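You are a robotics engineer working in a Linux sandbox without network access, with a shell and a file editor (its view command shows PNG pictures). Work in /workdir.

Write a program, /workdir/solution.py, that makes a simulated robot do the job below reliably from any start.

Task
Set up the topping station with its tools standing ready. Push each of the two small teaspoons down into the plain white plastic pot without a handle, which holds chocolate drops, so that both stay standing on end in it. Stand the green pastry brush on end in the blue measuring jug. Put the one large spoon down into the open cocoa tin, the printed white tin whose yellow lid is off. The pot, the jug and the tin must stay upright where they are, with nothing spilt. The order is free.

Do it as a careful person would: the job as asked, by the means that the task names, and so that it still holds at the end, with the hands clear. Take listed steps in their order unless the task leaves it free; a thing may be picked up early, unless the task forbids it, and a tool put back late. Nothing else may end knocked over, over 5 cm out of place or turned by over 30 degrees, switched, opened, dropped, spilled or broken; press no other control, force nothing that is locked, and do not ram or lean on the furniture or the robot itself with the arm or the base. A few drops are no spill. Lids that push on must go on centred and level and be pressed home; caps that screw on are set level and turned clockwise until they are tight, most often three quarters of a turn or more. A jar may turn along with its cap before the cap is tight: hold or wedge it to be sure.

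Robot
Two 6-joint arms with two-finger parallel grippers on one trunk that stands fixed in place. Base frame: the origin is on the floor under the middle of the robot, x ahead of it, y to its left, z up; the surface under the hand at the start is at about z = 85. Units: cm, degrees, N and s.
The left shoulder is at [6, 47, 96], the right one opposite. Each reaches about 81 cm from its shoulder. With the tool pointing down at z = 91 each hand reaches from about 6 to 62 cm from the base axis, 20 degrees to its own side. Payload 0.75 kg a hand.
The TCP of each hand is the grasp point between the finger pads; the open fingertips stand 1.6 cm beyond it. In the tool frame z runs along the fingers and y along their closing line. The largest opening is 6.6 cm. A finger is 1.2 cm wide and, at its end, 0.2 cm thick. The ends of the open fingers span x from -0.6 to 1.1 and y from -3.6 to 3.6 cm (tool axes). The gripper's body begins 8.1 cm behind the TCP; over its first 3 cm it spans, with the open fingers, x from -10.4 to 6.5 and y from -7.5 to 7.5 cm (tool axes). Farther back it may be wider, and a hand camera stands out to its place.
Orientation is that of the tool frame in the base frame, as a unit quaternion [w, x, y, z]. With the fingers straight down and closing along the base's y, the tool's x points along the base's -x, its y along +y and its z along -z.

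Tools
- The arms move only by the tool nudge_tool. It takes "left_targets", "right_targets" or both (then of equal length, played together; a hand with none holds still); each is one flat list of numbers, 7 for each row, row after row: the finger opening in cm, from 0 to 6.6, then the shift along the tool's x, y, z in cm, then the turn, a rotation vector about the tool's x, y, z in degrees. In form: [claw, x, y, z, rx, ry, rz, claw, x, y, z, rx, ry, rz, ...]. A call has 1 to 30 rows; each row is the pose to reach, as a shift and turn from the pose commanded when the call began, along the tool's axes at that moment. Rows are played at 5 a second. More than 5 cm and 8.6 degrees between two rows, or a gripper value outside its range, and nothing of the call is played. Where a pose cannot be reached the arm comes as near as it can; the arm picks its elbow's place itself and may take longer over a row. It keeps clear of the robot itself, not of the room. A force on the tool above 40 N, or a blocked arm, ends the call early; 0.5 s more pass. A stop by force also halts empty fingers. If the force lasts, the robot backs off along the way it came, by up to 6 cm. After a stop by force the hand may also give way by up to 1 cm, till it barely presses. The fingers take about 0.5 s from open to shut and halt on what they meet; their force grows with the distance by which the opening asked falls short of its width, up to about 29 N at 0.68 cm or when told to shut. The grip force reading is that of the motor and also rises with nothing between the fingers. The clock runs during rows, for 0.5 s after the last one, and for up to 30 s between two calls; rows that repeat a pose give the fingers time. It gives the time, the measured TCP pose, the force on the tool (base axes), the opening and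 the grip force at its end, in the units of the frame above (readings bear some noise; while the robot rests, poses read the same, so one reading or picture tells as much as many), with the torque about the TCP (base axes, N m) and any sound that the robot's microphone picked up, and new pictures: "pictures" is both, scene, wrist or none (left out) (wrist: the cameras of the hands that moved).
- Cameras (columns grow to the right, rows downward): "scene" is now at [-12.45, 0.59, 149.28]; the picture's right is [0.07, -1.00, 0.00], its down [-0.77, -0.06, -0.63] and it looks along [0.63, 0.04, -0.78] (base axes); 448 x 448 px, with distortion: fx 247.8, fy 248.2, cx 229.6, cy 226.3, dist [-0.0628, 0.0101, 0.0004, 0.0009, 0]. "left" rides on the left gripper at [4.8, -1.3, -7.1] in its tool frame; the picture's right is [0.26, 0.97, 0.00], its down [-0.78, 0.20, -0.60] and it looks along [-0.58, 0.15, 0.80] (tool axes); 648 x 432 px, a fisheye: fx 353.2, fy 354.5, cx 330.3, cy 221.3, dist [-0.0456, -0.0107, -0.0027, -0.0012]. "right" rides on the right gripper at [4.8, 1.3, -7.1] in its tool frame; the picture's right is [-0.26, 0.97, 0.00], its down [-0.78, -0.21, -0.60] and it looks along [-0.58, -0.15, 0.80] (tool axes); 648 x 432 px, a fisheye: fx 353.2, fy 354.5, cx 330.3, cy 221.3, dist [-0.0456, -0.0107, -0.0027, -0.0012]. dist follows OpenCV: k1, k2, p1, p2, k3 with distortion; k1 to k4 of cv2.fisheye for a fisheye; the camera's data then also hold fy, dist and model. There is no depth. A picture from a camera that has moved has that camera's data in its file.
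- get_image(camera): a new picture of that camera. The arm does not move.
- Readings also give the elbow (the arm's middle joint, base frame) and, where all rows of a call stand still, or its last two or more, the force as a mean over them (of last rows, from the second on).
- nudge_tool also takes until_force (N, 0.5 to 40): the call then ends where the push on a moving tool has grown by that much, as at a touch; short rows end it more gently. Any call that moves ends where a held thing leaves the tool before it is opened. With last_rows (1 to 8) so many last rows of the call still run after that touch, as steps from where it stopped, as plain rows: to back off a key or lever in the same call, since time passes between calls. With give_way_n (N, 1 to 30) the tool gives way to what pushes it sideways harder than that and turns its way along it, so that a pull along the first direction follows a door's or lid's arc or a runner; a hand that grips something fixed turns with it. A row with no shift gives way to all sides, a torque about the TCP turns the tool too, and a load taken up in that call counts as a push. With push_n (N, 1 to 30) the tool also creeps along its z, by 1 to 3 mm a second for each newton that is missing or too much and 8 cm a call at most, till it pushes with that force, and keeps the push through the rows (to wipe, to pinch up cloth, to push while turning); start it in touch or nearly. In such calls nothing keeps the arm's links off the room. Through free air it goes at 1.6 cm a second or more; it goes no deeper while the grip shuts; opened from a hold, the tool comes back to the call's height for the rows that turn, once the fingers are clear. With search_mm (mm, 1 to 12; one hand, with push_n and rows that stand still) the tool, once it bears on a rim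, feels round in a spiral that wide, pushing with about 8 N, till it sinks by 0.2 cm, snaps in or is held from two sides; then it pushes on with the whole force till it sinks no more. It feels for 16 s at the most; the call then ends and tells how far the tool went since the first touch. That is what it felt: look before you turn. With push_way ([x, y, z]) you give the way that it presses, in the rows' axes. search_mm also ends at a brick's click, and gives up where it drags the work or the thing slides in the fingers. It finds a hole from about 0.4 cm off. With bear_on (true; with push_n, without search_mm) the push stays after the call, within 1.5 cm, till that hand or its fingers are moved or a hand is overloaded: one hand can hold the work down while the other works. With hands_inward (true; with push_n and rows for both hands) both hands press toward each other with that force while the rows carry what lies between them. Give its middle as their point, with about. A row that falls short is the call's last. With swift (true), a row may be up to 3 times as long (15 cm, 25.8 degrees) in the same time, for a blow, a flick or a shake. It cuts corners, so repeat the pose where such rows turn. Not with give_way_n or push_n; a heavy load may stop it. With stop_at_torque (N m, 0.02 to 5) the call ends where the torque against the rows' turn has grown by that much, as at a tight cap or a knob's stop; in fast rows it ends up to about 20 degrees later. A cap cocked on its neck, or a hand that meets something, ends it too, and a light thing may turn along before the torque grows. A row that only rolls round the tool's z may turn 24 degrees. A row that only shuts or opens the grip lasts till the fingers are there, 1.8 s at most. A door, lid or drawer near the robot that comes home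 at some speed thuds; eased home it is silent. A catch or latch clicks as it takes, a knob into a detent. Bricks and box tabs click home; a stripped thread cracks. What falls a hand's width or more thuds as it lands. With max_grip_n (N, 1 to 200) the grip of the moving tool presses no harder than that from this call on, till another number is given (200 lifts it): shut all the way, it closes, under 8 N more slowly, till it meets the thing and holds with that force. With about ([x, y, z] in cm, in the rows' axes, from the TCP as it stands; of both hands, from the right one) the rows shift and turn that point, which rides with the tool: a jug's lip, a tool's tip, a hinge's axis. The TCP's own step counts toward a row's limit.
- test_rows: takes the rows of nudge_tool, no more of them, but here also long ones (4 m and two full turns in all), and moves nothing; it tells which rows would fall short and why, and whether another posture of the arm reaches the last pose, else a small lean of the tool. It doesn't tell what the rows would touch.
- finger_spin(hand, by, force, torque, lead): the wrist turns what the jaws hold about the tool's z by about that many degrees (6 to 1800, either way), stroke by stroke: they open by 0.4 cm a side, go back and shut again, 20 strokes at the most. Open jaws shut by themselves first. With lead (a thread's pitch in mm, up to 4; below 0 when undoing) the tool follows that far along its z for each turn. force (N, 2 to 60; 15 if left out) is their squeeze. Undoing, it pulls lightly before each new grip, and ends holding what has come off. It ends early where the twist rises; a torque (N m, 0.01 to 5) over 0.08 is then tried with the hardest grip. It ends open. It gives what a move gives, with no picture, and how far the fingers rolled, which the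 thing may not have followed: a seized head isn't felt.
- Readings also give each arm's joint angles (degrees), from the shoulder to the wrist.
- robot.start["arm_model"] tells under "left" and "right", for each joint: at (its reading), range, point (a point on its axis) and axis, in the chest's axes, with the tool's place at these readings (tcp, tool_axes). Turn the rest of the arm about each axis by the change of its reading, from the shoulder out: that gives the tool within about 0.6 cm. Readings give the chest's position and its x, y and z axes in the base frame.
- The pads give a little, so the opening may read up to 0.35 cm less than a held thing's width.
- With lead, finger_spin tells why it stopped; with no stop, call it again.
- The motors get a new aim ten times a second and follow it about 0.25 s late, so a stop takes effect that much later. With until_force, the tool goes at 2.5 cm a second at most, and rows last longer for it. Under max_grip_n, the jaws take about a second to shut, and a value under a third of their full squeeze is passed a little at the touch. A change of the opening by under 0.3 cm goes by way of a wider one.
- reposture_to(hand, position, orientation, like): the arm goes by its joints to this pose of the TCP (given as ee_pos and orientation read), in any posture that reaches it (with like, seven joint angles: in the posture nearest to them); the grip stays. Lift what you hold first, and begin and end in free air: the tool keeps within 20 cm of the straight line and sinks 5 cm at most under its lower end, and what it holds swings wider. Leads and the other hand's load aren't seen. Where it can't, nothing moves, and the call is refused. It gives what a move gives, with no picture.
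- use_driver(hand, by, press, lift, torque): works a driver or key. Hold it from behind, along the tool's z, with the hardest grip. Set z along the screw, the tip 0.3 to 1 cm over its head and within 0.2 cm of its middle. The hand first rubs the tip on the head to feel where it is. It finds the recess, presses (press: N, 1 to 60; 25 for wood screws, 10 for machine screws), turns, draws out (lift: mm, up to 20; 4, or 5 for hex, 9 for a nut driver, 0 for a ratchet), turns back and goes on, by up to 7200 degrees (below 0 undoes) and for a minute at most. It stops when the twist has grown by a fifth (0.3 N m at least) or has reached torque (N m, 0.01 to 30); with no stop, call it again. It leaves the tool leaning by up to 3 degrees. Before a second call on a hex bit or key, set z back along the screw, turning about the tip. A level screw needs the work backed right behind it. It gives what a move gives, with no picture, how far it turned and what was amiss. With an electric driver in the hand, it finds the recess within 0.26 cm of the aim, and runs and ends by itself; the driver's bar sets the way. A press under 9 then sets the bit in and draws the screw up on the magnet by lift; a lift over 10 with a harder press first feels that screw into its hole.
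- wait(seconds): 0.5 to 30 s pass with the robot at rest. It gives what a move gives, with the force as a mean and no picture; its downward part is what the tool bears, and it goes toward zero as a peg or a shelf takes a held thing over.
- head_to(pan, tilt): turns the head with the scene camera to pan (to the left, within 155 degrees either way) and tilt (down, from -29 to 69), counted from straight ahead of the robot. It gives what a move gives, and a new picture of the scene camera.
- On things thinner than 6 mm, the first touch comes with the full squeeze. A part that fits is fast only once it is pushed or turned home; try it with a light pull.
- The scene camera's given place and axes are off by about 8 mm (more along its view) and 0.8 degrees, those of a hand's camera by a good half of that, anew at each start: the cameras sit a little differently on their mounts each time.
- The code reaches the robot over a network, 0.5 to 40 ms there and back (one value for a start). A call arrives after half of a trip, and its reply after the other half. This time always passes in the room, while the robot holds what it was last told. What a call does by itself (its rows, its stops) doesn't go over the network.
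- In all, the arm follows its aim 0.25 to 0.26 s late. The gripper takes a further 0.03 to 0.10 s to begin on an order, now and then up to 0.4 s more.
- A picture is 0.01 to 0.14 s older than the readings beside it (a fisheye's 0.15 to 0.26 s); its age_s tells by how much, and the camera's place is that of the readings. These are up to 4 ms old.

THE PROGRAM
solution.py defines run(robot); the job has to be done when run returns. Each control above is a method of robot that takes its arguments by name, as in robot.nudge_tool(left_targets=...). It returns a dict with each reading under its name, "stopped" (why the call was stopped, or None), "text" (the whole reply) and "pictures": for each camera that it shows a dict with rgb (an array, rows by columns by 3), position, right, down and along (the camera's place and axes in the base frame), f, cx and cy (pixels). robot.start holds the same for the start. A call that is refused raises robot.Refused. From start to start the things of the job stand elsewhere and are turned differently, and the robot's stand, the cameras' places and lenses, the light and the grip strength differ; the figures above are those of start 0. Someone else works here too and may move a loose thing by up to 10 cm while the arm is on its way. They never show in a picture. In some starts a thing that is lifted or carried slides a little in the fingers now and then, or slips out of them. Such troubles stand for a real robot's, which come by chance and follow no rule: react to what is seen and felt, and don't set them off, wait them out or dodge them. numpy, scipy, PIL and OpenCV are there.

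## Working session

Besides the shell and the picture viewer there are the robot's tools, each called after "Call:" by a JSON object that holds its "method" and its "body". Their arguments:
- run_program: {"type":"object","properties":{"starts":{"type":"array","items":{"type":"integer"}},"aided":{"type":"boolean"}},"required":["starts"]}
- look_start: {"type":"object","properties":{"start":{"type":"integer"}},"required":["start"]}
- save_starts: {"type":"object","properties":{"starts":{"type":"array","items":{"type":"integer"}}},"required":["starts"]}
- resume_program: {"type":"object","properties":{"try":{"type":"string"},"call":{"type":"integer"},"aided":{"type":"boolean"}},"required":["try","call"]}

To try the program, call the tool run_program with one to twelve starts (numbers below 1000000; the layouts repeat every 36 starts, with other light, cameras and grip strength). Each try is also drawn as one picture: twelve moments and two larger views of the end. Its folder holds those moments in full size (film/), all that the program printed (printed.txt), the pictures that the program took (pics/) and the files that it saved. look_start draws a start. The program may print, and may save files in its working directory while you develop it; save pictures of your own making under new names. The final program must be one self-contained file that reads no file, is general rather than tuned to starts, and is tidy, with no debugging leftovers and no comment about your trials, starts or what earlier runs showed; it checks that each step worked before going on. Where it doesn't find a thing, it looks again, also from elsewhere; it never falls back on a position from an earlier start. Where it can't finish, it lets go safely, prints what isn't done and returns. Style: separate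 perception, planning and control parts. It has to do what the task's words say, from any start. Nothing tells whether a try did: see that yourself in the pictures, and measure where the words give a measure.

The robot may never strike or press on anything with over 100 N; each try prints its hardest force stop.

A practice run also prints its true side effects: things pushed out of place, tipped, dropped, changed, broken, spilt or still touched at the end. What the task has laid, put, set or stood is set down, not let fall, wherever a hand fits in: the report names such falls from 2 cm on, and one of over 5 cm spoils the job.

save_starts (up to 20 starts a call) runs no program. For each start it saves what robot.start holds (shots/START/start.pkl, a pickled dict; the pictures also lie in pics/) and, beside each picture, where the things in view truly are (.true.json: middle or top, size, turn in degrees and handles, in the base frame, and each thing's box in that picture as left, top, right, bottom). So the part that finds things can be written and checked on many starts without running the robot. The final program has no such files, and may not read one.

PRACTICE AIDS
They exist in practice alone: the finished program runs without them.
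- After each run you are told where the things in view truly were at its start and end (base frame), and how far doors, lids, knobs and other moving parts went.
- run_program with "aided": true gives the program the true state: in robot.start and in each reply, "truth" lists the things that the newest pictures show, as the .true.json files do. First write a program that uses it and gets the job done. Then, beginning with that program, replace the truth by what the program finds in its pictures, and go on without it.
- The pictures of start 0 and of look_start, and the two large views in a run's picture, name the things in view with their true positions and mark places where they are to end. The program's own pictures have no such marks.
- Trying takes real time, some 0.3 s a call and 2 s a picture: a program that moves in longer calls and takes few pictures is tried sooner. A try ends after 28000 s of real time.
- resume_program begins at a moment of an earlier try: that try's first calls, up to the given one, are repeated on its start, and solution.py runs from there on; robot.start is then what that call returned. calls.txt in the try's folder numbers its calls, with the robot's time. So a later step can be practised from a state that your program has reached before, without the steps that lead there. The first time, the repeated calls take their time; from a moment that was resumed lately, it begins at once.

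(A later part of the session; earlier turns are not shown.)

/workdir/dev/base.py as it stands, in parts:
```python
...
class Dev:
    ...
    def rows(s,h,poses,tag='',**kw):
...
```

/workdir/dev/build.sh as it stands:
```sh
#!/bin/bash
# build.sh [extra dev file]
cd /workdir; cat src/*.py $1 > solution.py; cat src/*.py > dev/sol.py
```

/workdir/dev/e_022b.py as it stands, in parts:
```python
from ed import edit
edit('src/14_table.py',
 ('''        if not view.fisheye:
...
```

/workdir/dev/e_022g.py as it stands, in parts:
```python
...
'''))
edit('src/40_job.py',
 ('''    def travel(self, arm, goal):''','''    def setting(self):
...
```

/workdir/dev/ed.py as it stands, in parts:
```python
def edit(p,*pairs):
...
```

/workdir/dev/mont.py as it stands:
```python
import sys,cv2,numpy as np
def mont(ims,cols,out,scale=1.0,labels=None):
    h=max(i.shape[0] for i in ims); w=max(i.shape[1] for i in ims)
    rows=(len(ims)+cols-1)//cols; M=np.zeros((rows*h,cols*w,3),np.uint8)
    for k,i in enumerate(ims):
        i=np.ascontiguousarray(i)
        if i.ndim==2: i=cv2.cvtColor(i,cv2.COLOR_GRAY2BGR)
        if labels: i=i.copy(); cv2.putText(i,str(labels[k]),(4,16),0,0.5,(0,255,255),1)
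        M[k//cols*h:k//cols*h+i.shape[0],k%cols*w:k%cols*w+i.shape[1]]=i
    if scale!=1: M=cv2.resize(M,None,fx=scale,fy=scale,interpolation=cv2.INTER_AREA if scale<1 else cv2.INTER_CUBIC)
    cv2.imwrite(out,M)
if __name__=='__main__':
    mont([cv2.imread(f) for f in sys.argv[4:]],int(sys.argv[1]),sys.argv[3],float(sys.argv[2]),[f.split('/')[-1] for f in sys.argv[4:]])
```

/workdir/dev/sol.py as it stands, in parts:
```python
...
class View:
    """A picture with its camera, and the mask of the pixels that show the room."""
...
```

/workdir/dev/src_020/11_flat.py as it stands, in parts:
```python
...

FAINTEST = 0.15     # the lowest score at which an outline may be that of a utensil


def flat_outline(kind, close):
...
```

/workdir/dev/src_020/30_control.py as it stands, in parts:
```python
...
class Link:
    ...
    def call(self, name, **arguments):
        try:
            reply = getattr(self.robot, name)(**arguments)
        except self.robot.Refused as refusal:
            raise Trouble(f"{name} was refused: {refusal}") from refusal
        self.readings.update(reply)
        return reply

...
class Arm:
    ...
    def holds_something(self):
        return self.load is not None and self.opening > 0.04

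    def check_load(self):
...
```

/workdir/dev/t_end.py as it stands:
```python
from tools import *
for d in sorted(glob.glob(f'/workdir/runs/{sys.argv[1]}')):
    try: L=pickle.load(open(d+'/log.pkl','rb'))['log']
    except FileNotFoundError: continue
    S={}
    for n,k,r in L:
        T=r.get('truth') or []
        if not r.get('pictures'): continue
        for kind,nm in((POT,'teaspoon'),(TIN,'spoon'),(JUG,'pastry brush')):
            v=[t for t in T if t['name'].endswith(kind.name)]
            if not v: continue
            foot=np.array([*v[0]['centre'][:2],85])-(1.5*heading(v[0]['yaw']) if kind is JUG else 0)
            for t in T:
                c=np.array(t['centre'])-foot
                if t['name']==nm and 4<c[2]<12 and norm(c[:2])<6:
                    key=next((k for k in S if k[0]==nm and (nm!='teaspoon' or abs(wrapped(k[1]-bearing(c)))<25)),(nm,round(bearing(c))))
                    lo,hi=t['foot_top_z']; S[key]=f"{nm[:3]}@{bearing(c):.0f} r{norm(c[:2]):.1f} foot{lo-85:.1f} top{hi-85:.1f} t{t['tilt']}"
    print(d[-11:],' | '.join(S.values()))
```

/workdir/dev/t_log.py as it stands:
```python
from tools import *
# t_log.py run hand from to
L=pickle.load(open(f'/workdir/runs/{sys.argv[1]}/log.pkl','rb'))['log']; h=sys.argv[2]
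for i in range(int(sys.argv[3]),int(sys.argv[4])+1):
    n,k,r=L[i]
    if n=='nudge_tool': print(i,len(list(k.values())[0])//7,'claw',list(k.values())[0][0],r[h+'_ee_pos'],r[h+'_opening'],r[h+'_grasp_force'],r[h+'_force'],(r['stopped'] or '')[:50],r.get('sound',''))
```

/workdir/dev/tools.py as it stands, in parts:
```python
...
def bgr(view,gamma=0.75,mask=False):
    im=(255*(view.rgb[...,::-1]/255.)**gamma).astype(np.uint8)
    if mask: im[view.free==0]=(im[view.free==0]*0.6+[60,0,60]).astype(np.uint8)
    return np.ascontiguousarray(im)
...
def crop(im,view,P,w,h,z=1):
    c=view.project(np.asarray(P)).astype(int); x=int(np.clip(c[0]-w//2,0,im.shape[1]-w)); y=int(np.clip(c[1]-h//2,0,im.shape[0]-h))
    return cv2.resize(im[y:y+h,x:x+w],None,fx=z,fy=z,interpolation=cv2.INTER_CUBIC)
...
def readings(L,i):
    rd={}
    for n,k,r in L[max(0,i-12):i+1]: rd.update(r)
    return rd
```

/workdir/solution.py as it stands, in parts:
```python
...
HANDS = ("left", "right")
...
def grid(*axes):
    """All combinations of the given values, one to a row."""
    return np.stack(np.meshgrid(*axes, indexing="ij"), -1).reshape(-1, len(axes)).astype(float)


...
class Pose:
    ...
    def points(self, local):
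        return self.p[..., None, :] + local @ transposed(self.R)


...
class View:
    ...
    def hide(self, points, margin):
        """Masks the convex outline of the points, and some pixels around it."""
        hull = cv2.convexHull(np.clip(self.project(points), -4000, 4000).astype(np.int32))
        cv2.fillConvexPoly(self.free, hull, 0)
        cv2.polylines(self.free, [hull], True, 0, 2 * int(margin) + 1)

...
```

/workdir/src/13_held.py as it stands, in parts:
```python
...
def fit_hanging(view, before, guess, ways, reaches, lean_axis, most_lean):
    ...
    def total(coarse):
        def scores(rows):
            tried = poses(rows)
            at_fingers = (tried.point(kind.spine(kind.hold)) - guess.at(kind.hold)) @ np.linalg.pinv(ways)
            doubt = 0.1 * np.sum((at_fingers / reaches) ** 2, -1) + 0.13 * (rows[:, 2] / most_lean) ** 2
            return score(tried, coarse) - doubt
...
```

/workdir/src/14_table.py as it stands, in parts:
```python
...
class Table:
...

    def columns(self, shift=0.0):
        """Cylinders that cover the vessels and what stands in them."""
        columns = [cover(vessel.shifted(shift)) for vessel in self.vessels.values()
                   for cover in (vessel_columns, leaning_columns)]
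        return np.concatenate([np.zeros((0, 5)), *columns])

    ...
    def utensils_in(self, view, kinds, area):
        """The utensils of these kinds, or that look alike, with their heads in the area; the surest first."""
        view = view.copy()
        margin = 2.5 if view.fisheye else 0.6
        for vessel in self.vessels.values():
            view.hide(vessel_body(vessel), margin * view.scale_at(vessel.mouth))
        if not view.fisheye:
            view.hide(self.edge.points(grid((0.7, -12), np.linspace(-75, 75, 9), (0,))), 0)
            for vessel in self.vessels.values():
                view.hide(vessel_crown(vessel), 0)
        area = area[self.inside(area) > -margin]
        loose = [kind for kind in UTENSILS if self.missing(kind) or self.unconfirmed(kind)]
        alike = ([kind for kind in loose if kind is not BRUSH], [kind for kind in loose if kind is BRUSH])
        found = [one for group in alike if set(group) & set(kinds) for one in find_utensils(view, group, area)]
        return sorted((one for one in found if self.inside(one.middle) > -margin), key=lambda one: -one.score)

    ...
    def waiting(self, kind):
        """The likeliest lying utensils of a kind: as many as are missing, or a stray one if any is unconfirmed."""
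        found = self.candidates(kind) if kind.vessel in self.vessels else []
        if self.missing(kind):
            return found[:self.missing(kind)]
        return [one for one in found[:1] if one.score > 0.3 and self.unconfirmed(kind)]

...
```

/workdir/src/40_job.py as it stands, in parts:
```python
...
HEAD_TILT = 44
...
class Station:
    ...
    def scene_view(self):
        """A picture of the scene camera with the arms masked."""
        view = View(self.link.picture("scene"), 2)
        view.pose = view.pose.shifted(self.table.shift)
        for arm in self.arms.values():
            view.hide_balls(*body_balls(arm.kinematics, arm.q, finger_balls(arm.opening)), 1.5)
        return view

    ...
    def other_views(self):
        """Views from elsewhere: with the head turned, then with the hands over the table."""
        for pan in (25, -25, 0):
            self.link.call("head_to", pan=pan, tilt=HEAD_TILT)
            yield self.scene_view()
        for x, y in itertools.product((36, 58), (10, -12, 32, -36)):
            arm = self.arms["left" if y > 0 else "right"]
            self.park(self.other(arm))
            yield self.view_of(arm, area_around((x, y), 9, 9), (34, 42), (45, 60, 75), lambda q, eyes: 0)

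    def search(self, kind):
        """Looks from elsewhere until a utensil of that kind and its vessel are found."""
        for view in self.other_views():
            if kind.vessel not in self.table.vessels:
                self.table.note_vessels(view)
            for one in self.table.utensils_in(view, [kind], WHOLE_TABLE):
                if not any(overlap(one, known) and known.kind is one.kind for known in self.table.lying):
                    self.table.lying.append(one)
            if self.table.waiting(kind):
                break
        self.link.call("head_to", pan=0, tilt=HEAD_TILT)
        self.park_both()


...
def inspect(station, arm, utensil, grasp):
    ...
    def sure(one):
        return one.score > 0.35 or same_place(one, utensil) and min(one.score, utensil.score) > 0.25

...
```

```bash
cd /workdir; grep -n "plan spoon" -A22 runs/022_start111/trace.txt | cut -c1-150 | head -60; cd dev; OMP_NUM_THREADS=1 timeout 300 python3 t_end.py '022*'; OMP_NUM_THREADS=1 timeout 300 python3 t_end.py '021*'
```

```text
91:[250]  plan spoon left side -1 tilt 14 roll 0 hold 5.6 cost 0.3 
92-[252]    wrist s0.38(30,13,-58) s0.15(24,11,87)
93:[252]  plan spoon left side -1 tilt 14 roll 0 hold 5.6 cost 0.3 
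94-[254]    handle 0.58 [-0.9 -0.7] -1 z85.0
95-[257]    handle 0.57 [ 0.1 -0.2] -0 z85.0
96-[267]    handle 0.61 [ 0.  -0.3] 1 z85.3 frozen
97-[270]   taken 0.9 hold 5.8
98-[270]    stand face 0.0 at -76
99-[272]    align 0.62
100-[272]    show d[0. 0. 0.] r[0. 0. 0.] gap 4.0
101-[276]    side 0.65 off [ 0.6 -0.3  0.7] rot [3.  1.6]
102-[276]    dist 0.50 off [0.2 0.5 0. ] rot [-1.8  0.8]
103-[276]    stand face 0.0 at -76
104-[276]    belief2 [ 1.2 -0.9 27.5] tilt 85 ERR [-0.4 -0.2 -0.1] true tilt 86
105-[298]    lowered [-0.   0.3  0.1] open 0.86 error [0.9 0.2 0.7]
106-[301]    standing 0.37 lean 19 placed [ 0.2 -0.6 10. ] true (array([ 1.8, -2.4, 10.9]), 75)
107-[305]  vessels jug0.67[ 60.3 -39.5] tin0.61[46.  -1.1] pot0.44[ 72.1 -17.9] shift [0.1 0.9]
108-[305]  scene 
22_start106 tea@163 r4.5 foot0.4 top14.4 t101 | tea@31 r2.9 foot0.1 top12.8 t123 | pas@-125 r4.2 foot0.3 top21.1 t101 | spo@9 r1.3 foot0.2 top19.4 t81
22_start111 tea@-136 r3.6 foot0.1 top14.3 t98 | tea@129 r2.2 foot0.4 top14.5 t92 | pas@-138 r4.3 foot0.2 top20.9 t105 | spo@-53 r3.0 foot1.5 top20.3 t75
022_start25 tea@16 r3.7 foot0.3 top14.6 t87 | tea@100 r4.1 foot0.5 top14.3 t108 | pas@-124 r4.3 foot0.3 top21.2 t99 | spo@-45 r2.3 foot0.1 top19.2 t75
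022_start42 tea@-162 r4.3 foot0.4 top14.4 t106 | tea@144 r3.7 foot0.5 top14.0 t114 | pas@80 r4.4 foot0.3 top21.2 t81 | spo@-90 r2.0 foot0.0 top18.8 t72
022_start46 tea@-155 r4.1 foot0.2 top14.3 t105 | tea@130 r4.2 foot0.4 top14.3 t106 | pas@-122 r3.7 foot0.2 top20.7 t107 | spo@-24 r1.0 foot0.3 top19.3 t80
/022_start9 pas@-167 r1.7 foot0.1 top18.5 t122 | spo@-71 r1.8 foot-0.1 top18.6 t71 | tea@-169 r4.2 foot0.2 top14.2 t105 | tea@146 r4.1 foot0.4 top14.3 t108
21_start106 tea@112 r2.7 foot0.2 top13.3 t63 | spo@-8 r0.7 foot0.3 top19.5 t83
21_start114 tea@-174 r4.0 foot0.4 top14.3 t107 | tea@-127 r3.6 foot0.4 top13.6 t117 | pas@80 r4.3 foot0.3 top21.2 t81 | spo@-83 r0.8 foot0.3 top19.3 t79
021_start19 tea@86 r4.0 foot0.4 top13.9 t114 | tea@34 r3.7 foot0.1 top14.4 t83 | pas@49 r4.2 foot0.3 top21.2 t81 | spo@-172 r2.1 foot0.1 top19.5 t97
021_start25 tea@102 r3.4 foot0.3 top13.8 t114 | tea@-77 r3.5 foot0.1 top14.4 t85 | pas@-114 r4.4 foot0.3 top21.2 t98 | spo@-52 r1.6 foot0.2 top19.4 t81
021_start28 tea@-177 r3.3 foot0.0 top12.9 t122 | tea@152 r3.6 foot0.3 top14.1 t106 | pas@-127 r4.2 foot0.3 top21.2 t99 | spo@-39 r1.4 foot0.0 top19.2 t77
021_start29 tea@130 r3.4 foot0.2 top14.4 t80 | tea@-135 r3.8 foot0.1 top14.3 t104 | pas@47 r4.1 foot0.2 top20.9 t77 | spo@107 r1.4 foot0.6 top19.5 t99
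```

```bash
cd /workdir/dev; OMP_NUM_THREADS=1 timeout 100 python3 t_log.py 022_start111 left 286 303; cat > t_111.py <<'EOF'
from tools import *
L=pickle.load(open('/workdir/runs/022_start111/log.pkl','rb'))['log']
ims=[]
for i in (272,276,301,305):
    n,k,r=L[i]
    if not r.get('pictures'): 
        print(i,n); continue
    for c,p in r['pictures'].items():
        v=View(p); T=r['truth']; tin=[t for t in T if 'tin' in t['name']][0]
        print(i,c,[(t['name'],t['centre'],t['foot_top_z'],t['tilt']) for t in T if t['name'] in('spoon','cocoa tin')])
        ims.append(crop(bgr(v),v,np.array(tin['centre'])+[0,0,7],150,240,3) if c!='scene' else crop(bgr(v),v,np.array(tin['centre'])+[0,0,7],75,120,6))
cv2.imwrite('m.png',np.hstack(ims))
EOF
rm -f m.png; OMP_NUM_THREADS=1 timeout 100 python3 t_111.py
```

```text
286 2 claw 0.0 [45.44, -1.06, 100.39] 0.86 24.2 [1.5, -3.2, 5.4]  
287 2 claw 0.0 [45.43, -1.01, 100.02] 0.86 24.2 [1.1, -2.1, 5.9]  
288 2 claw 0.0 [45.46, -1.04, 99.6] 0.86 24.8 [2.0, -2.9, 6.8]  
289 2 claw 0.0 [45.49, -1.07, 99.11] 0.86 24.3 [2.0, -4.0, 7.0]  
290 2 claw 0.0 [45.46, -1.04, 98.63] 0.86 23.9 [1.5, -4.1, 5.9]  
291 2 claw 0.0 [45.53, -1.05, 98.28] 0.86 23.9 [1.5, -1.4, 5.1]  
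292 2 claw 0.0 [45.5, -1.05, 97.96] 0.86 23.7 [1.2, -3.1, 5.9]  
293 2 claw 0.0 [45.49, -1.05, 97.97] 0.86 24.0 [2.6, -2.4, 8.7]  
294 2 claw 0.0 [45.48, -1.04, 97.97] 0.86 24.1 [3.9, -2.4, 9.4]  
295 2 claw 0.0 [45.48, -1.06, 97.99] 0.86 24.3 [1.3, 0.9, 11.6]  
296 1 claw 0.0 [45.4, -0.96, 97.91] 0.86 24.5 [-2.3, 4.0, 4.0]  
297 3 claw 0.0 [45.37, -0.86, 97.97] 0.86 24.1 [15.1, -12.9, -7.2]  
298 3 claw 0.0 [45.37, -0.87, 98.02] 0.86 24.0 [0.4, -0.3, -10.0]  
299 2 claw 2.16 [45.47, -0.85, 98.22] 2.16 0.0 [6.8, -2.7, -7.8]  
300 9 claw 2.16 [45.57, -0.71, 108.88] 2.16 0.0 [0.0, 0.1, -9.2]  
302 25 claw 2.16 [18.49, 47.07, 116.83] 2.16 0.0 [7.7, -2.3, 10.0]  
303 2 claw 6.6 [18.47, 47.07, 116.81] 6.56 0.0 [7.1, -1.8, 9.1]  
272 right [('spoon', [28.1, 14.7, 96.8], [95.7, 97.8], 1), ('cocoa tin', [45.1, -0.1, 91.3], [85.0, 97.6], 0)]
276 scene [('spoon', [46.7, -0.8, 112.6], [103.0, 122.2], 86), ('cocoa tin', [45.1, -0.1, 91.3], [85.0, 97.6], 0)]
301 right [('spoon', [46.9, -2.5, 95.9], [86.5, 105.3], 75), ('cocoa tin', [45.1, -0.1, 91.3], [85.0, 97.6], 0)]
305 scene [('spoon', [46.9, -2.5, 95.9], [86.5, 105.3], 75), ('cocoa tin', [45.1, -0.1, 91.3], [85.0, 97.6], 0)]
```

View /workdir/dev/m.png

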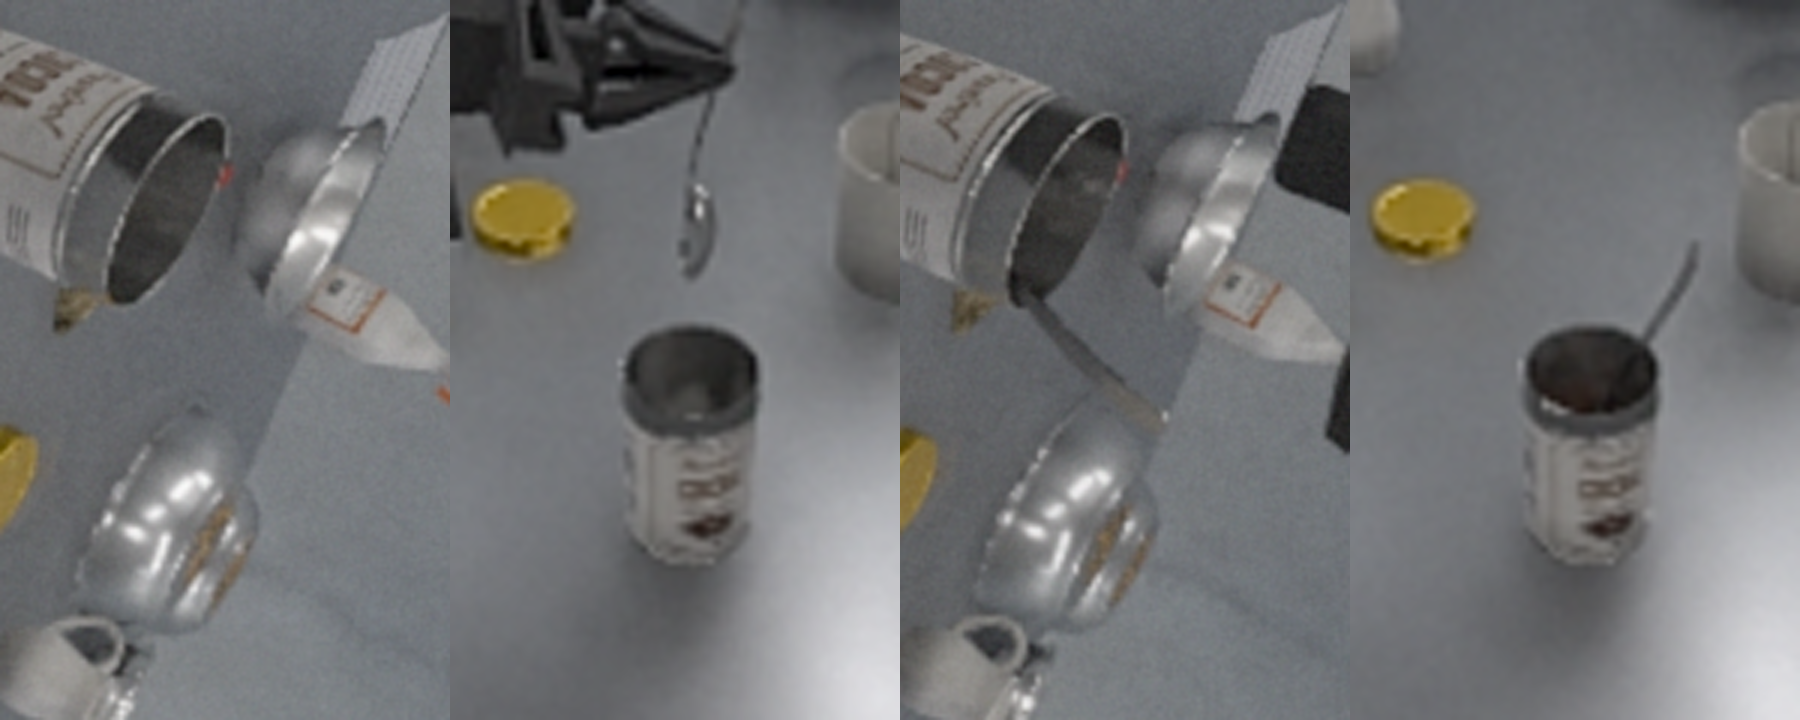

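```bash
cd /workdir; cp -r src dev/src_022; cat > dev/e_023.py <<'EOF'
from ed import edit
edit('src/13_held.py',("0.13 * (rows[:, 2] / most_lean) ** 2","0.18 * np.abs(rows[:, 2]) / most_lean"))
edit('src/30_control.py',("""        return self.load is not None and self.opening > 0.04
""","""        return self.load is not None and self.opening > 0.04 and self.link.readings[self.hand + "_grasp_force"] > 4
"""))
edit('src/40_job.py',
("""            self.link.call("head_to", pan=pan, tilt=HEAD_TILT)
            yield self.scene_view()
""","""            self.link.call("head_to", pan=pan, tilt=HEAD_TILT)
            view = self.scene_view()
            view.hide(self.table.edge_strip(3.5), 0)    # a turned head errs differently, and the edge shifts with it
            yield view
"""),
("""            if self.table.waiting(kind):
                break
""","""            if any(one.score > LIKELY for one in self.table.waiting(kind)):
                break
"""),
("min(one.score, utensil.score) > 0.25","min(one.score, utensil.score) > LIKELY"))
edit('src/11_flat.py',("""may be that of a utensil
""","""may be that of a utensil
LIKELY = 0.25       # and that at which it mostly is
"""))
edit('src/14_table.py',
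("""            view.hide(self.edge.points(grid((0.7, -12), np.linspace(-75, 75, 9), (0,))), 0)
""","""            view.hide(self.edge_strip(0.7), 0)
"""),
("""    def columns(self, shift=0.0):
""","""    def edge_strip(self, depth):
        \"\"\"Points around the table's front edge, up to that depth behind it.\"\"\"
        return self.edge.points(grid((depth, -12), np.linspace(-85, 85, 9), (0,)))

    def columns(self, shift=0.0):
"""))
EOF
cd dev; python3 e_023.py; cd ..; dev/build.sh; awk 'length>120' solution.py; cat > dev/t_gf.py <<'EOF'
from tools import *
# grip force readings while claw==0
for d in sorted(glob.glob('/workdir/runs/02[012]*')):
    try: L=pickle.load(open(d+'/log.pkl','rb'))['log']
    except FileNotFoundError: continue
    claw={'left':6.6,'right':6.6}; X=[]
    for i,(n,k,r) in enumerate(L):
        for h in HANDS:
            if h+'_targets' in k: claw[h]=k[h+'_targets'][0]
            if claw[h]==0 and h+'_opening' in r: X.append((i,r[h+'_opening'],r[h+'_grasp_force']))
    X=np.array(X); big=X[X[:,1]>0.15]; small=X[X[:,1]<=0.15]
    print(d[-14:],'held min force',big[:,2].min(),'low',[tuple(x) for x in big[big[:,2]<10][:4].tolist()],'| thin',sorted(set((x[1],round(x[2]/5)*5) for x in small.tolist()))[:6])
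EOF
cd dev; OMP_NUM_THREADS=1 timeout 400 python3 t_gf.py
```

```text
ns/020_start17 held min force 15.9 low [] | thin []
ns/020_start19 held min force 15.3 low [] | thin []
ns/020_start20 held min force 18.8 low [] | thin []
ns/020_start25 held min force 25.0 low [] | thin [(0.0, 10), (0.13, 35)]
ns/020_start26 held min force 16.6 low [] | thin [(0.0, 0)]
ns/020_start29 held min force 16.5 low [] | thin [(0.0, 15), (0.03, 0)]
s/021_start106 held min force 15.3 low [] | thin [(0.0, 0), (0.0, 25), (0.12, 15), (0.12, 20)]
s/021_start114 held min force 15.6 low [] | thin []
ns/021_start19 held min force 6.4 low [(100.0, 0.42, 6.4)] | thin [(0.0, 25)]
ns/021_start25 held min force 18.8 low [] | thin []
ns/021_start28 held min force 16.6 low [] | thin []
ns/021_start29 held min force 0.0 low [(151.0, 2.34, 0.0)] | thin [(0.0, 20)]
s/022_start106 held min force 16.8 low [] | thin [(0.03, 0), (0.06, 0), (0.09, 0)]
s/022_start111 held min force 16.9 low [] | thin [(0.0, 25), (0.15, 20)]
ns/022_start25 held min force 21.7 low [] | thin []
ns/022_start42 held min force 16.2 low [] | thin []
ns/022_start46 held min force 15.3 low [] | thin []
uns/022_start9 held min force 18.3 low [] | thin []
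```

```bash
cd /workdir/dev; grep -n "^\[14[0-9]\]\|^\[15[0-9]\]" ../runs/021_start29/trace.txt | cut -c1-160; OMP_NUM_THREADS=1 timeout 100 python3 t_log.py 021_start29 right 147 156;  OMP_NUM_THREADS=1 timeout 100 python3 t_log.py 021_start29 left 149 153
```

```text
54:[140]    handle 0.61 [0.2 0.3] 0 z85.0
55:[149]    handle 0.58 [0.3 0.2] -2 z85.2
56:[152] TROUBLE ('the right arm was stopped: stopped in row 4 (right hand): the held thing left the tool; the commanded pose is now the measured one',)
57:[157]  vessels jug0.54[ 67.4 -28.7] tin0.51[70.7  7.9] pot0.43[66.3 -8.6] shift [-0.8 -0.9]
58:[157]  scene b0.50(35,-34,-66) s0.29(49,22,-147) s0.16(33,-34,-72)
59:[157]  plan brush right side -1 tilt 5 roll 0 hold 3.4 cost 0.9 
60:[159]    wrist b0.69(33,-34,-72)
61:[159]  plan brush right side -1 tilt 5 roll 0 hold 3.4 cost 0.8 
147 2 claw 5.4 [32.1, -27.29, 86.87] 5.45 1.2 [1.6, 0.5, 20.4]  
148 1 claw 5.4 [32.05, -27.3, 86.86] 5.35 0.0 [1.6, 1.6, 4.1]  
150 2 claw 0.0 [31.94, -27.38, 86.83] 2.21 24.1 [2.7, 0.8, 4.6]  
151 4 claw 0.0 [31.83, -27.53, 88.62] 2.34 0.0 [-0.4, 0.3, -10.3]  
152 8 claw 0.0 [31.99, -27.37, 90.93] 0.0 18.5 [2.2, 1.0, 7.4] stopped in row 4 (right hand): the held thing left 
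153 2 claw 1.3 [31.94, -27.4, 90.81] 1.29 0.0 [0.4, 0.6, 4.9]  
154 11 claw 1.3 [31.71, -27.54, 103.68] 1.29 0.1 [0.0, 0.3, -9.9]  
155 17 claw 1.3 [18.4, -47.11, 116.94] 1.29 0.0 [7.7, -1.0, 8.4]  
156 2 claw 6.6 [18.35, -47.09, 116.94] 6.57 0.2 [4.8, 1.0, 6.5]  
150 2 claw 0.0 [18.18, 46.97, 116.82] 6.6 0.0 [1.8, -1.6, 1.4]  
151 4 claw 0.0 [18.18, 46.97, 116.82] 6.6 0.1 [2.4, -0.5, 1.3]  
152 8 claw 0.0 [18.18, 46.97, 116.82] 6.6 0.1 [0.2, -0.1, 0.0] stopped in row 4 (right hand): the held thing left 
153 2 claw 1.3 [18.18, 46.97, 116.83] 6.6 0.1 [-0.4, -0.2, 1.0]  
```

```bash
cd /workdir; dev/build.sh dev/logger.py; python3 -c "import ast;ast.parse(open('solution.py').read())"
```

```text
(no output)
```

Call:
{"method": "run_program", "body": {"starts": [21,24,7,11,136,12]}}

```text
start 21: the program ran to its end; ended at 451 s after 297 calls; force stops 0; side effects: none; picture: runs/023_start21/film.png
truly, at the start (base frame, cm): teaspoon middle [38.8, 5.2, 85.7], turned 6.0 degrees; chocolate drop pot middle [57.2, -9.2, 90.5], turned 132.0 degrees; teaspoon middle [33.7, -5.5, 85.7], turned -63.0 degrees; pastry brush middle [37.2, -27.6, 85.5], turned -116.0 degrees; measuring jug middle [56.9, -29.1, 92.2], turned -162.0 degrees; spoon middle [32.8, 14.4, 85.9], turned 0.0 degrees; cocoa tin middle [51.4, 15.0, 91.3], turned -57.0 degrees
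truly, at the end (base frame, cm): teaspoon middle [57.9, -5.7, 92.2], turned -79.0 degrees; chocolate drop pot middle [57.2, -9.2, 90.5], turned 132.0 degrees; teaspoon middle [60.9, -9.2, 92.1], turned -150.0 degrees; pastry brush middle [61.7, -25.2, 95.7], turned -126.0 degrees; measuring jug middle [57.0, -29.0, 92.2], turned -161.0 degrees; spoon middle [52.1, 14.6, 94.8], turned 96.0 degrees; cocoa tin middle [51.4, 15.0, 91.3], turned -57.0 degrees
The topping station is set up.

start 24: the program ran to its end; ended at 445 s after 271 calls; force stops 0; side effects: none; picture: runs/023_start24/film.png
truly, at the start (base frame, cm): teaspoon middle [47.0, -11.0, 85.7], turned 70.0 degrees; chocolate drop pot middle [59.9, -15.3, 90.5], turned 15.0 degrees; teaspoon middle [32.8, -10.7, 85.7], turned -142.0 degrees; pastry brush middle [42.5, -36.6, 85.5], turned -62.0 degrees; measuring jug middle [65.4, -36.8, 92.2], turned 167.0 degrees; spoon middle [33.9, 15.8, 85.9], turned -73.0 degrees; cocoa tin middle [56.0, 4.3, 91.3], turned -135.0 degrees
truly, at the end (base frame, cm): teaspoon middle [59.7, -11.0, 92.2], turned -80.0 degrees; chocolate drop pot middle [60.0, -14.7, 90.5], turned 19.0 degrees; teaspoon middle [63.2, -12.8, 92.3], turned -180.0 degrees; pastry brush middle [69.6, -34.6, 95.4], turned -143.0 degrees; measuring jug middle [65.4, -36.8, 92.2], turned 167.0 degrees; spoon middle [54.9, 2.3, 95.0], turned 72.0 degrees; cocoa tin middle [56.0, 4.3, 91.3], turned -135.0 degrees
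spoon: the spoon is not in the hand
The topping station is set up.

start 7: the program ran to its end; ended at 408 s after 262 calls; force stops 0; side effects: none; picture: runs/023_start7/film.png
truly, at the start (base frame, cm): teaspoon middle [41.7, -16.6, 85.7], turned 60.0 degrees; chocolate drop pot middle [54.6, -9.9, 90.5], turned -109.0 degrees; teaspoon middle [31.6, -8.6, 85.7], turned -71.0 degrees; pastry brush middle [30.7, -35.8, 85.5], turned -60.0 degrees; measuring jug middle [65.8, -28.7, 92.2], turned -68.0 degrees; spoon middle [43.9, 17.3, 85.9], turned 97.0 degrees; cocoa tin middle [62.0, 6.7, 91.3], turned -10.0 degrees
truly, at the end (base frame, cm): teaspoon middle [58.0, -11.6, 92.2], turned 153.0 degrees; chocolate drop pot middle [54.6, -9.9, 90.5], turned -109.0 degrees; pastry brush middle [69.0, -25.5, 95.7], turned -151.0 degrees; measuring jug middle [65.8, -28.6, 92.2], turned -68.0 degrees; spoon middle [61.7, 4.9, 94.9], turned 103.0 degrees; cocoa tin middle [62.0, 6.7, 91.3], turned -10.0 degrees
brush: the brush is not in the hand
The topping station is set up.

start 11: the program ran to its end; ended at 478 s after 296 calls; force stops 0; side effects: none; picture: runs/023_start11/film.png
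truly, at the start (base frame, cm): teaspoon middle [43.3, 11.9, 85.7], turned 0.0 degrees; chocolate drop pot middle [59.1, 12.2, 90.5], turned -30.0 degrees; teaspoon middle [29.3, 24.5, 85.7], turned 133.0 degrees; pastry brush middle [31.2, 2.1, 85.5], turned 173.0 degrees; measuring jug middle [55.0, -8.1, 92.2], turned -51.0 degrees; spoon middle [40.6, 42.8, 85.9], turned -15.0 degrees; cocoa tin middle [58.8, 29.7, 91.3], turned -26.0 degrees; tapered steel bowl middle [57.1, -63.0, 88.0], turned -90.0 degrees
truly, at the end (base frame, cm): teaspoon middle [62.6, 12.5, 92.4], turned 179.0 degrees; chocolate drop pot middle [58.8, 11.9, 90.5], turned -30.0 degrees; pastry brush middle [55.7, -3.0, 95.7], turned -113.0 degrees; measuring jug middle [55.0, -8.1, 92.2], turned -51.0 degrees; spoon middle [57.7, 29.8, 94.7], turned 18.0 degrees; cocoa tin middle [58.8, 29.7, 91.3], turned -26.0 degrees
spoon: the spoon is no longer under the hand
The topping station is set up.

start 136: the program ran to its end; ended at 593 s after 361 calls; force stops 0; side effects: none; picture: runs/023_start136/film.png
truly, at the start (base frame, cm): teaspoon middle [27.5, 0.8, 85.7], turned 97.0 degrees; chocolate drop pot middle [68.4, 8.0, 90.5], turned -37.0 degrees; teaspoon middle [42.0, 6.0, 85.7], turned 88.0 degrees; pastry brush middle [31.9, -16.9, 85.5], turned 135.0 degrees; measuring jug middle [61.8, -15.6, 92.2], turned -2.0 degrees; spoon middle [32.5, 24.3, 85.9], turned -157.0 degrees; cocoa tin middle [49.3, 23.8, 91.3], turned -104.0 degrees; tapered steel bowl middle [57.1, -58.0, 88.0], turned -90.0 degrees; shallow steel basin middle [39.4, -76.7, 87.7], turned -90.0 degrees
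truly, at the end (base frame, cm): chocolate drop pot middle [68.5, 8.1, 90.5], turned -35.0 degrees; pastry brush middle [58.1, -19.1, 95.6], turned 60.0 degrees; measuring jug middle [61.8, -15.6, 92.2], turned -2.0 degrees; spoon middle [50.5, 23.3, 94.4], turned 147.0 degrees; cocoa tin middle [49.1, 23.7, 91.3], turned -103.0 degrees
teaspoon: the teaspoon is no longer under the hand
The topping station is set up.

start 12: the program ran to its end; ended at 515 s after 318 calls; force stops 0; side effects: none; picture: runs/023_start12/film.png
truly, at the start (base frame, cm): teaspoon middle [43.8, -8.3, 85.7], turned -111.0 degrees; chocolate drop pot middle [57.5, -1.5, 90.5], turned -129.0 degrees; teaspoon middle [39.8, 5.4, 85.7], turned -10.0 degrees; pastry brush middle [37.4, -29.3, 85.5], turned 85.0 degrees; measuring jug middle [66.8, -22.7, 92.2], turned 106.0 degrees; spoon middle [43.8, 21.4, 85.9], turned -178.0 degrees; cocoa tin middle [61.3, 15.6, 91.3], turned -94.0 degrees
truly, at the end (base frame, cm): chocolate drop pot middle [57.5, -1.3, 90.5], turned -127.0 degrees; pastry brush middle [64.5, -27.3, 95.7], turned 45.0 degrees; measuring jug middle [66.8, -22.7, 92.2], turned 106.0 degrees; spoon middle [62.0, 15.2, 95.0], turned 146.0 degrees; cocoa tin middle [61.3, 15.6, 91.3], turned -94.0 degrees
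Not confirmed: a teaspoon was let go in the pot, but not seen standing.
```

```bash
cd /workdir; ls runs/023_start12 runs/023_start12/film; for s in 12 136; do echo == $s; grep -v "handle\|stand face" runs/023_start$s/trace.txt | cut -c1-150 | head -70; done
```

```text
runs/023_start12:
calls.txt
film
film.png
log.pkl
pics
printed.txt
solution.py
trace.txt

runs/023_start12/film:
00_0s.png
01_32s.png
02_54s.png
03_92s.png
04_126s.png
05_157s.png
06_222s.png
07_252s.png
08_335s.png
09_450s.png
10_474s.png
11_515s.png
== 12
[4]  vessels jug0.60[ 69.  -25.4] tin0.56[62.4 15.7] pot0.49[58.3 -2. ] shift [0. 0.]
[4]  scene t0.44(44,-9,-110) b0.37(38,-31,86) t0.33(40,5,-8) s0.27(44,21,-177)
[4]  plan teaspoon right side -1 tilt -12 roll 0 hold 5.0 cost 6.3 RELAY
[6]    wrist t0.48(43,-7,-112) t0.25(39,7,157)
[6]  plan teaspoon right side 1 tilt -24 roll 0 hold 5.0 cost 7.0 RELAY
[23]   taken 0.65 hold 4.5
[40]  vessels jug0.59[ 69.1 -25.4] tin0.54[62.4 15.7] pot0.51[58.3 -2.2] shift [-0.5  1. ]
[40]  scene t0.37(46,-25,-76) b0.35(37,-30,86) t0.32(39,6,-7) s0.28(43,22,179)
[40]  plan teaspoon right side -1 tilt 20 roll 0 hold 3.1 cost 2.0 
[42]    wrist s0.39(45,-22,-79)
[44]    wrist t0.53(46,-23,-78) s0.15(39,-29,-99)
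[44]  plan teaspoon right side -1 tilt 20 roll 0 hold 3.1 cost 2.1 
[63]   taken 0.78 hold 2.6
[65]    align 0.65
[65]    show d[-5.6 -0.7  3. ] r[ 0. -0. 12.] gap 3.7
[68]    side 0.59 off [ 0.3  0.1 -0.8] rot [ 2.1 -1.5]
[68]    dist 0.42 off [-0.4  1.1  0. ] rot [-0.1 -0. ]
[68]    belief2 [-4.7  2.2 24.9] tilt 88
[71]    side 0.51 off [-0.3 -0.2  0.4] rot [ 1.4 -1.2]
[71]    dist 0.46 off [ 0. -0. -0.] rot [0. 0.]
[71]    belief2 [ 0.9  1.4 23.1] tilt 87
[92]    lowered [-0.2  0.3 -0.3] open 0.78 error [-0.4  1.  -0.4]
[95]    standing 0.17 lean 4 placed [0.1 3.4 7. ] true (None, None)
[99]  vessels jug0.59[ 69.1 -25.4] tin0.55[62.4 15.7] pot0.44[58.5 -1.8] shift [-0.6  1. ]
[99]  scene b0.34(37,-30,87) t0.33(39,6,-8) s0.28(43,22,180) t0.20(50,1,-51)
[99]  plan teaspoon left side 1 tilt 36 roll 0 hold 3.1 cost 3.4 
[101]    wrist t0.51(40,5,-13) t0.40(44,21,178) t0.17(29,9,-87)
[101]  plan teaspoon left side -1 tilt 36 roll 0 hold 3.1 cost 3.4 
[119]   taken 0.74 hold 3.5
[121]    align 0.41
[121]    show d[-6.1  6.5  0. ] r[ 6.8 18.8 -0. ] gap 2.5
[125]    sure 0.35
[125]    side 0.74 off [ 1.2 -0.1  0.1] rot [-0.1 -0.4]
[125]    dist 0.44 off [ 0.1  0.9 -0. ] rot [0. 0.]
[125]    belief2 [-4.2  7.  22.7] tilt 84
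[128]    sure 0.37
[128]    side 0.68 off [-0.3  0.1 -0.3] rot [0.  0.1]
[128]    dist -0.00 off [ 0.5  1.8 -0.1] rot [0. 0.]
[128]    belief1 [-2.1  0.6 22.5] tilt 103
[149]    lowered [-0.1 -0.2  0.7] open 0.74 error [ 1.   0.8 -0.2]
[152]    standing 0.49 lean 17 placed [-3.7  1.1  8. ] true (None, None)
[157]  vessels jug0.60[ 69.1 -25.4] tin0.54[62.4 15.7] pot0.47[58.6 -1.9] shift [-0.7  0.6]
[157]  scene b0.37(37,-30,87) s0.31(42,21,179)
[157]  plan brush right side 1 tilt -4 roll 0 hold 3.4 cost 0.9 
[159]    wrist b0.66(37,-28,82)
[159]  plan brush right side 1 tilt -4 roll 0 hold 3.4 cost 0.9 
[177]   taken 2.23 hold 3.2
[179]    align 0.57
[179]    show d[0. 0. 0.] r[0. 0. 0.] gap 4.3
[183]    side 0.56 off [1.1 0.2 0.2] rot [-0.5  0.8]
[183]    dist 0.66 off [-0.1  0.7  0.1] rot [-1.6 -0.3]
[183]    belief2 [-0.7 -0.6 29.6] tilt 95
[211]    lowered [ 0.3 -0.6 -0.2] open 2.23 error [1.  0.9 0.3]
[214]    standing 0.66 lean 11 placed [-2.9 -2.8 10.6] true (None, None)
[218]  vessels jug0.63[ 69.1 -25.4] tin0.56[62.4 15.7] pot0.46[58.7 -1.9] shift [-0.7  0.7]
[218]  scene s0.29(42,22,179) s0.26(28,-68,84)
[218]  plan spoon left side -1 tilt 0 roll 0 hold 9.0 cost 4.2 RELAY
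[220]    wrist s0.54(44,21,180)
[220]  plan spoon left side -1 tilt 0 roll 0 hold 9.0 cost 4.2 RELAY
[240]   taken 0.59 hold 9.0
[258]  vessels jug0.62[ 69.1 -25.4] tin0.55[62.4 15.7] pot0.46[58.8 -1.9] shift [-0.5  0.7]
[258]  scene s0.25(41,31,-178)
[258]  plan spoon left side 1 tilt 14 roll 0 hold 5.6 cost 0.1 
[260]    wrist s0.63(42,30,-179)
[260]  plan spoon left side 1 tilt 14 roll 0 hold 5.6 cost 0.1 
[279]   taken 0.99 hold 5.7
[281]    align 0.65
[281]    show d[0. 0. 0.] r[0. 0. 0.] gap 4.5
[284]    side 0.63 off [ 0.1 -0.  -0.3] rot [-0.8 -0.8]
[284]    dist 0.45 off [ 0.3  0.5 -0.4] rot [-0.1  0.1]
== 136
[4]  vessels jug0.66[ 60.2 -14.6] tin0.52[49.5 25.2] pot0.46[68.8  9.2] shift [0. 0.]
[4]  scene t0.52(27,2,97) b0.47(31,-16,134) t0.38(42,7,88) s0.38(33,26,-160) s0.15(30,-17,136)
[4]  plan teaspoon right side 1 tilt 0 roll 0 hold 5.0 cost 10.0 RELAY
[6]    wrist t0.58(26,2,96) t0.16(22,6,-86)
[6]  plan teaspoon right side 1 tilt 0 roll 0 hold 5.0 cost 9.9 RELAY
[11] TROUBLE ('the teaspoon is no longer under the hand',)
[15]  vessels jug0.67[ 60.2 -14.6] tin0.53[49.5 25.1] pot0.47[68.7  9.4] shift [-0.4  0. ]
[15]  scene t0.51(34,-3,88) b0.48(31,-16,134) s0.41(32,26,-159) t0.39(41,7,89) t0.19(28,-15,141)
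[15]  plan teaspoon left side -1 tilt -24 roll 0 hold 5.0 cost 10.7 RELAY
[17]    wrist t0.47(35,-4,85) t0.25(42,6,92) s0.15(40,6,52)
[17]  plan teaspoon left side 1 tilt -36 roll 0 hold 5.0 cost 11.1 RELAY
[45]   taken 0.59 hold 4.9
[61]  vessels jug0.67[ 60.2 -14.6] tin0.54[49.6 25.2] pot0.50[68.7  9.2] shift [ 0.3 -0.6]
[61]  scene b0.47(32,-16,134) t0.42(34,15,66) s0.39(33,25,-159) t0.38(42,7,89) s0.16(30,-18,136)
[61]  plan teaspoon left side 1 tilt 28 roll 0 hold 3.1 cost 6.2 
[63]    wrist s0.54(32,25,-160) t0.40(33,15,61)
[63]  plan teaspoon left side 1 tilt 28 roll 0 hold 3.1 cost 6.2 
[80]   taken 0.73 hold 3.1
[82]    align 0.71
[82]    show d[-7.   5.6  3. ] r[  6.2  19.1 -11.9] gap 2.3
[86]    side 0.56 off [ 0.7 -0.  -0.1] rot [0.1 0.2]
[86]    dist 0.33 off [-0.  -0.5  0.2] rot [-0.2  0. ]
[86]    belief2 [-6.   4.6 25.9] tilt 83
[90]    side 0.41 off [-0.6  0.1 -0.1] rot [-0.3 -1.3]
[90]    dist 0.01 off [ 0.2  0.7 -0.4] rot [0. 0.]
[90]    belief1 [-2.3  0.5 22.6] tilt 105
[110]    lowered [0.  0.  0.7] open 0.7 error [ 0.1 -0.4 -0.1]
[113]    standing 0.50 lean 18 placed [-3.8  0.9  8. ] true (None, None)
[117]  vessels jug0.66[ 60.2 -14.6] tin0.53[49.5 25.2] pot0.47[68.8  9.2] shift [ 0.3 -0.6]
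[117]  scene b0.46(31,-16,134) t0.40(42,7,88) s0.40(33,25,-159) s0.16(31,-18,136)
[117]  plan teaspoon left side 1 tilt -24 roll 0 hold 5.0 cost 13.6 RELAY
[119]    wrist t0.53(41,6,84)
[119]  plan teaspoon left side 1 tilt -24 roll 0 hold 5.0 cost 13.6 RELAY
[136]   taken 0.64 hold 4.7
[153]  vessels jug0.65[ 60.2 -14.6] tin0.54[49.5 25.1] pot0.45[68.8  9.5] shift [ 0.3 -0.8]
[153]  scene t0.46(34,10,45) b0.45(31,-16,134) s0.41(33,25,-159) s0.16(30,-18,136)
[153]  plan teaspoon left side 1 tilt 28 roll 0 hold 3.1 cost 8.7 
[155]    wrist t0.52(33,11,39) s0.28(33,25,-162) t0.17(23,9,-87)
[155]  plan teaspoon left side 1 tilt 28 roll 0 hold 3.1 cost 8.6 
[173]   taken 0.76 hold 2.9
[175]    align 0.71
[175]    show d[0. 0. 0.] r[0. 0. 0.] gap 4.3
[179]    side 0.55 off [ 0.4 -0.1 -0.2] rot [-0. -0.]
[179]    dist 0.21 off [-0.2 -0.7  0.4] rot [0. 0.]
[179]    belief1 [ 0.   1.8 22.7] tilt 102
[179]    show d[0.8 5.6 3. ] r[-0. -0. 12.] gap 4.0
[182]    side 0.62 off [ 0.4 -0.1  0.5] rot [1.  1.4]
[182]    dist 0.29 off [-0.  -0.1  0. ] rot [-0.4  0.1]
[182]    belief2 [ 0.8  7.2 26. ] tilt 100
[186]    side 0.54 off [-0.3  0.1 -0.3] rot [0.4 0.3]
[186]    dist 0.25 off [-0.1 -0.4  0.1] rot [ 1.3 -0.4]
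[186]    belief2 [-0.4  1.7 22.6] tilt 101
[204]    lowered [ 0.1 -0.1  0.9] open 0.76 error [ 0.3 -0.6  0.2]
[207]    standing 0.39 lean 16 placed [-0.   3.5  8.2] true (None, None)
[211]  vessels jug0.65[ 60.2 -14.6] tin0.53[49.5 25.1] pot0.47[68.9  9.5] shift [ 0.3 -0.7]
[211]  scene b0.48(31,-16,134) s0.37(33,25,-159)
[211]  plan brush right side 1 tilt -4 roll 0 hold 3.4 cost 0.9 
[213]    wrist b0.78(31,-15,133)
[213]  plan brush right side 1 tilt -4 roll 0 hold 3.4 cost 0.9 
[231]   taken 2.24 hold 3.5
[233]    align 0.50
[233]    show d[0. 0. 0.] r[0. 0. 0.] gap 7.2
[237]    side 0.64 off [-0.5 -0.1 -0.8] rot [-0.2  0.1]
[237]    dist 0.56 off [-0.4  1.8  0.5] rot [-1.1 -0.2]
[237]    belief2 [-1.7 -0.5 29.6] tilt 96
[263]    lowered [ 0.1 -0.  -0. ] open 2.21 error [-0.8  1.7 -0.2]
[266]    standing 0.68 lean 8 placed [-1.9 -3.3 10.8] true (None, None)
[270]  vessels jug0.65[ 60.2 -14.6] tin0.54[49.6 25.2] pot0.49[68.8  9.5] shift [ 0.4 -0.8]
[270]  scene s0.40(33,25,-159)
[270]  plan spoon left side -1 tilt 0 roll 0 hold 9.0 cost 4.2 RELAY
```

View /workdir/runs/023_start12/film.png

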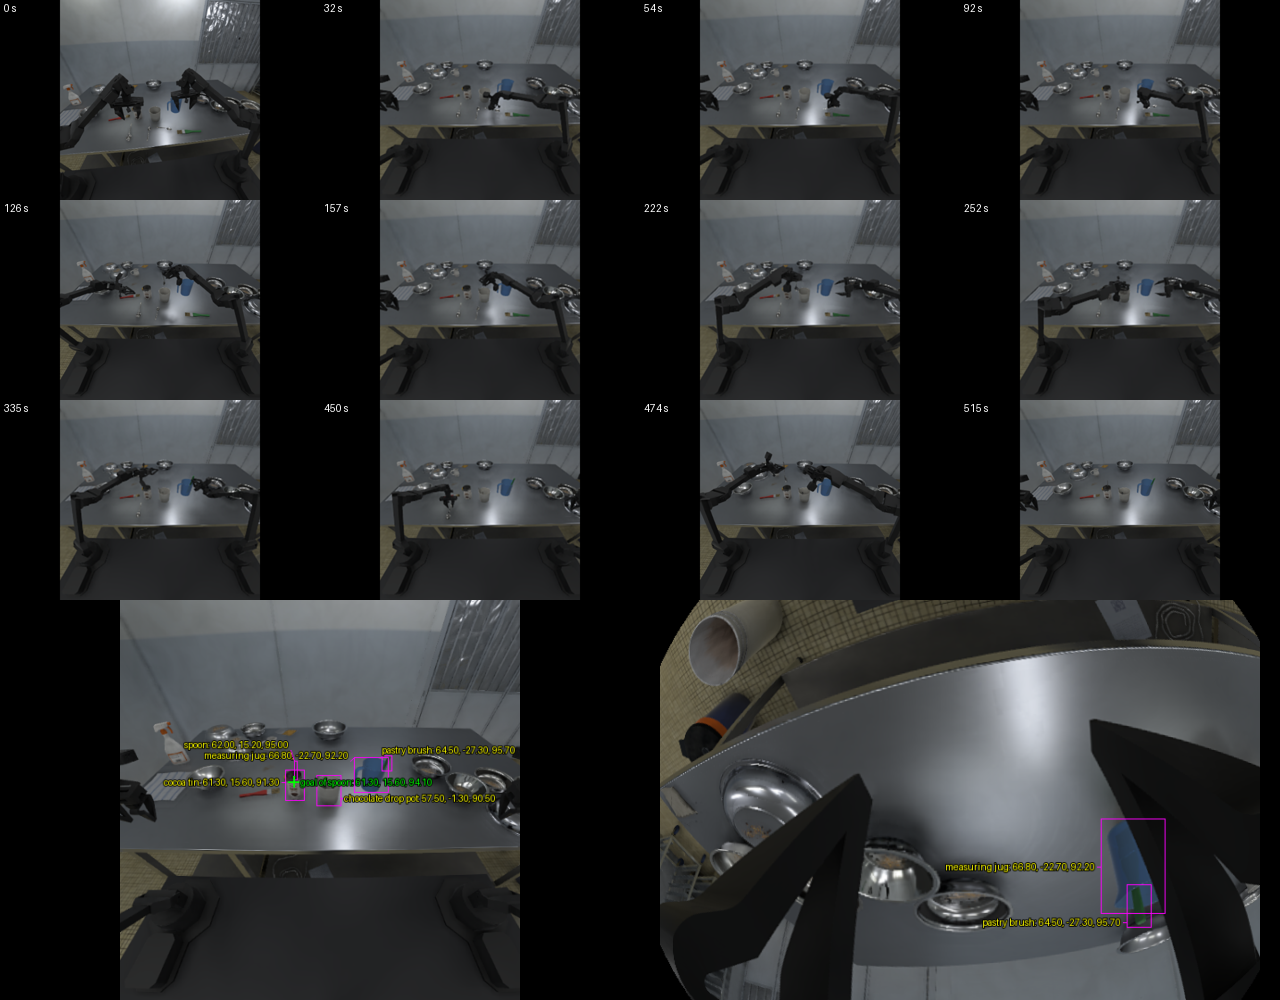

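```bash
cd /workdir; ls runs/023_start12/pics | tail -12; ls runs/023_start12/pics | wc -l; f=$(ls runs/023_start12/pics/*left.json | tail -1); cat $f; echo; head -c 600 runs/023_start12/calls.txt; echo; cat runs/023_start12/printed.txt
```

```text
319_right.json
319_right.png
320_scene.json
320_scene.png
323_right.json
323_right.png
324_scene.json
324_scene.png
351_right.json
351_right.png
355_scene.json
355_scene.png
116
{"position": [43.66, 29.11, 94.54], "right": [-0.2668, 0.9618, 0.061], "down": [0.8906, 0.2218, 0.3972], "along": [0.3684, 0.1603, -0.9157], "f": 353.2, "cx": 330.3, "cy": 221.3, "fy": 354.5, "dist": [-0.0456, -0.0107, -0.0027, -0.0012], "model": "fisheye", "age_s": 0.261}
1 1.5 s head_to
2 5.5 s nudge_tool
3 9.0 s nudge_tool
4 9.0 s get_image
5 17.5 s nudge_tool
6 17.5 s get_image
7 25.9 s nudge_tool
8 25.9 s get_image
9 28.3 s nudge_tool
10 29.4 s nudge_tool
11 29.4 s get_image
12 30.6 s nudge_tool
13 31.6 s nudge_tool
14 32.5 s nudge_tool
15 33.4 s nudge_tool
16 34.3 s nudge_tool
17 35.2 s nudge_tool
18 36.1 s nudge_tool
19 36.8 s nudge_tool
20 36.8 s get_image
21 38.9 s nudge_tool
22 40.2 s nudge_tool
23 42.3 s nudge_tool
24 46.9 s nudge_tool
25 48.2 s nudge_tool
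26 49.1 s nudge_tool
27 50.0 s nudge_tool
28 50.9 s nudge_tool
29 51.8 s nudge_tool
30 52.7 s nu
Not confirmed: a teaspoon was let go in the pot, but not seen standing.
```

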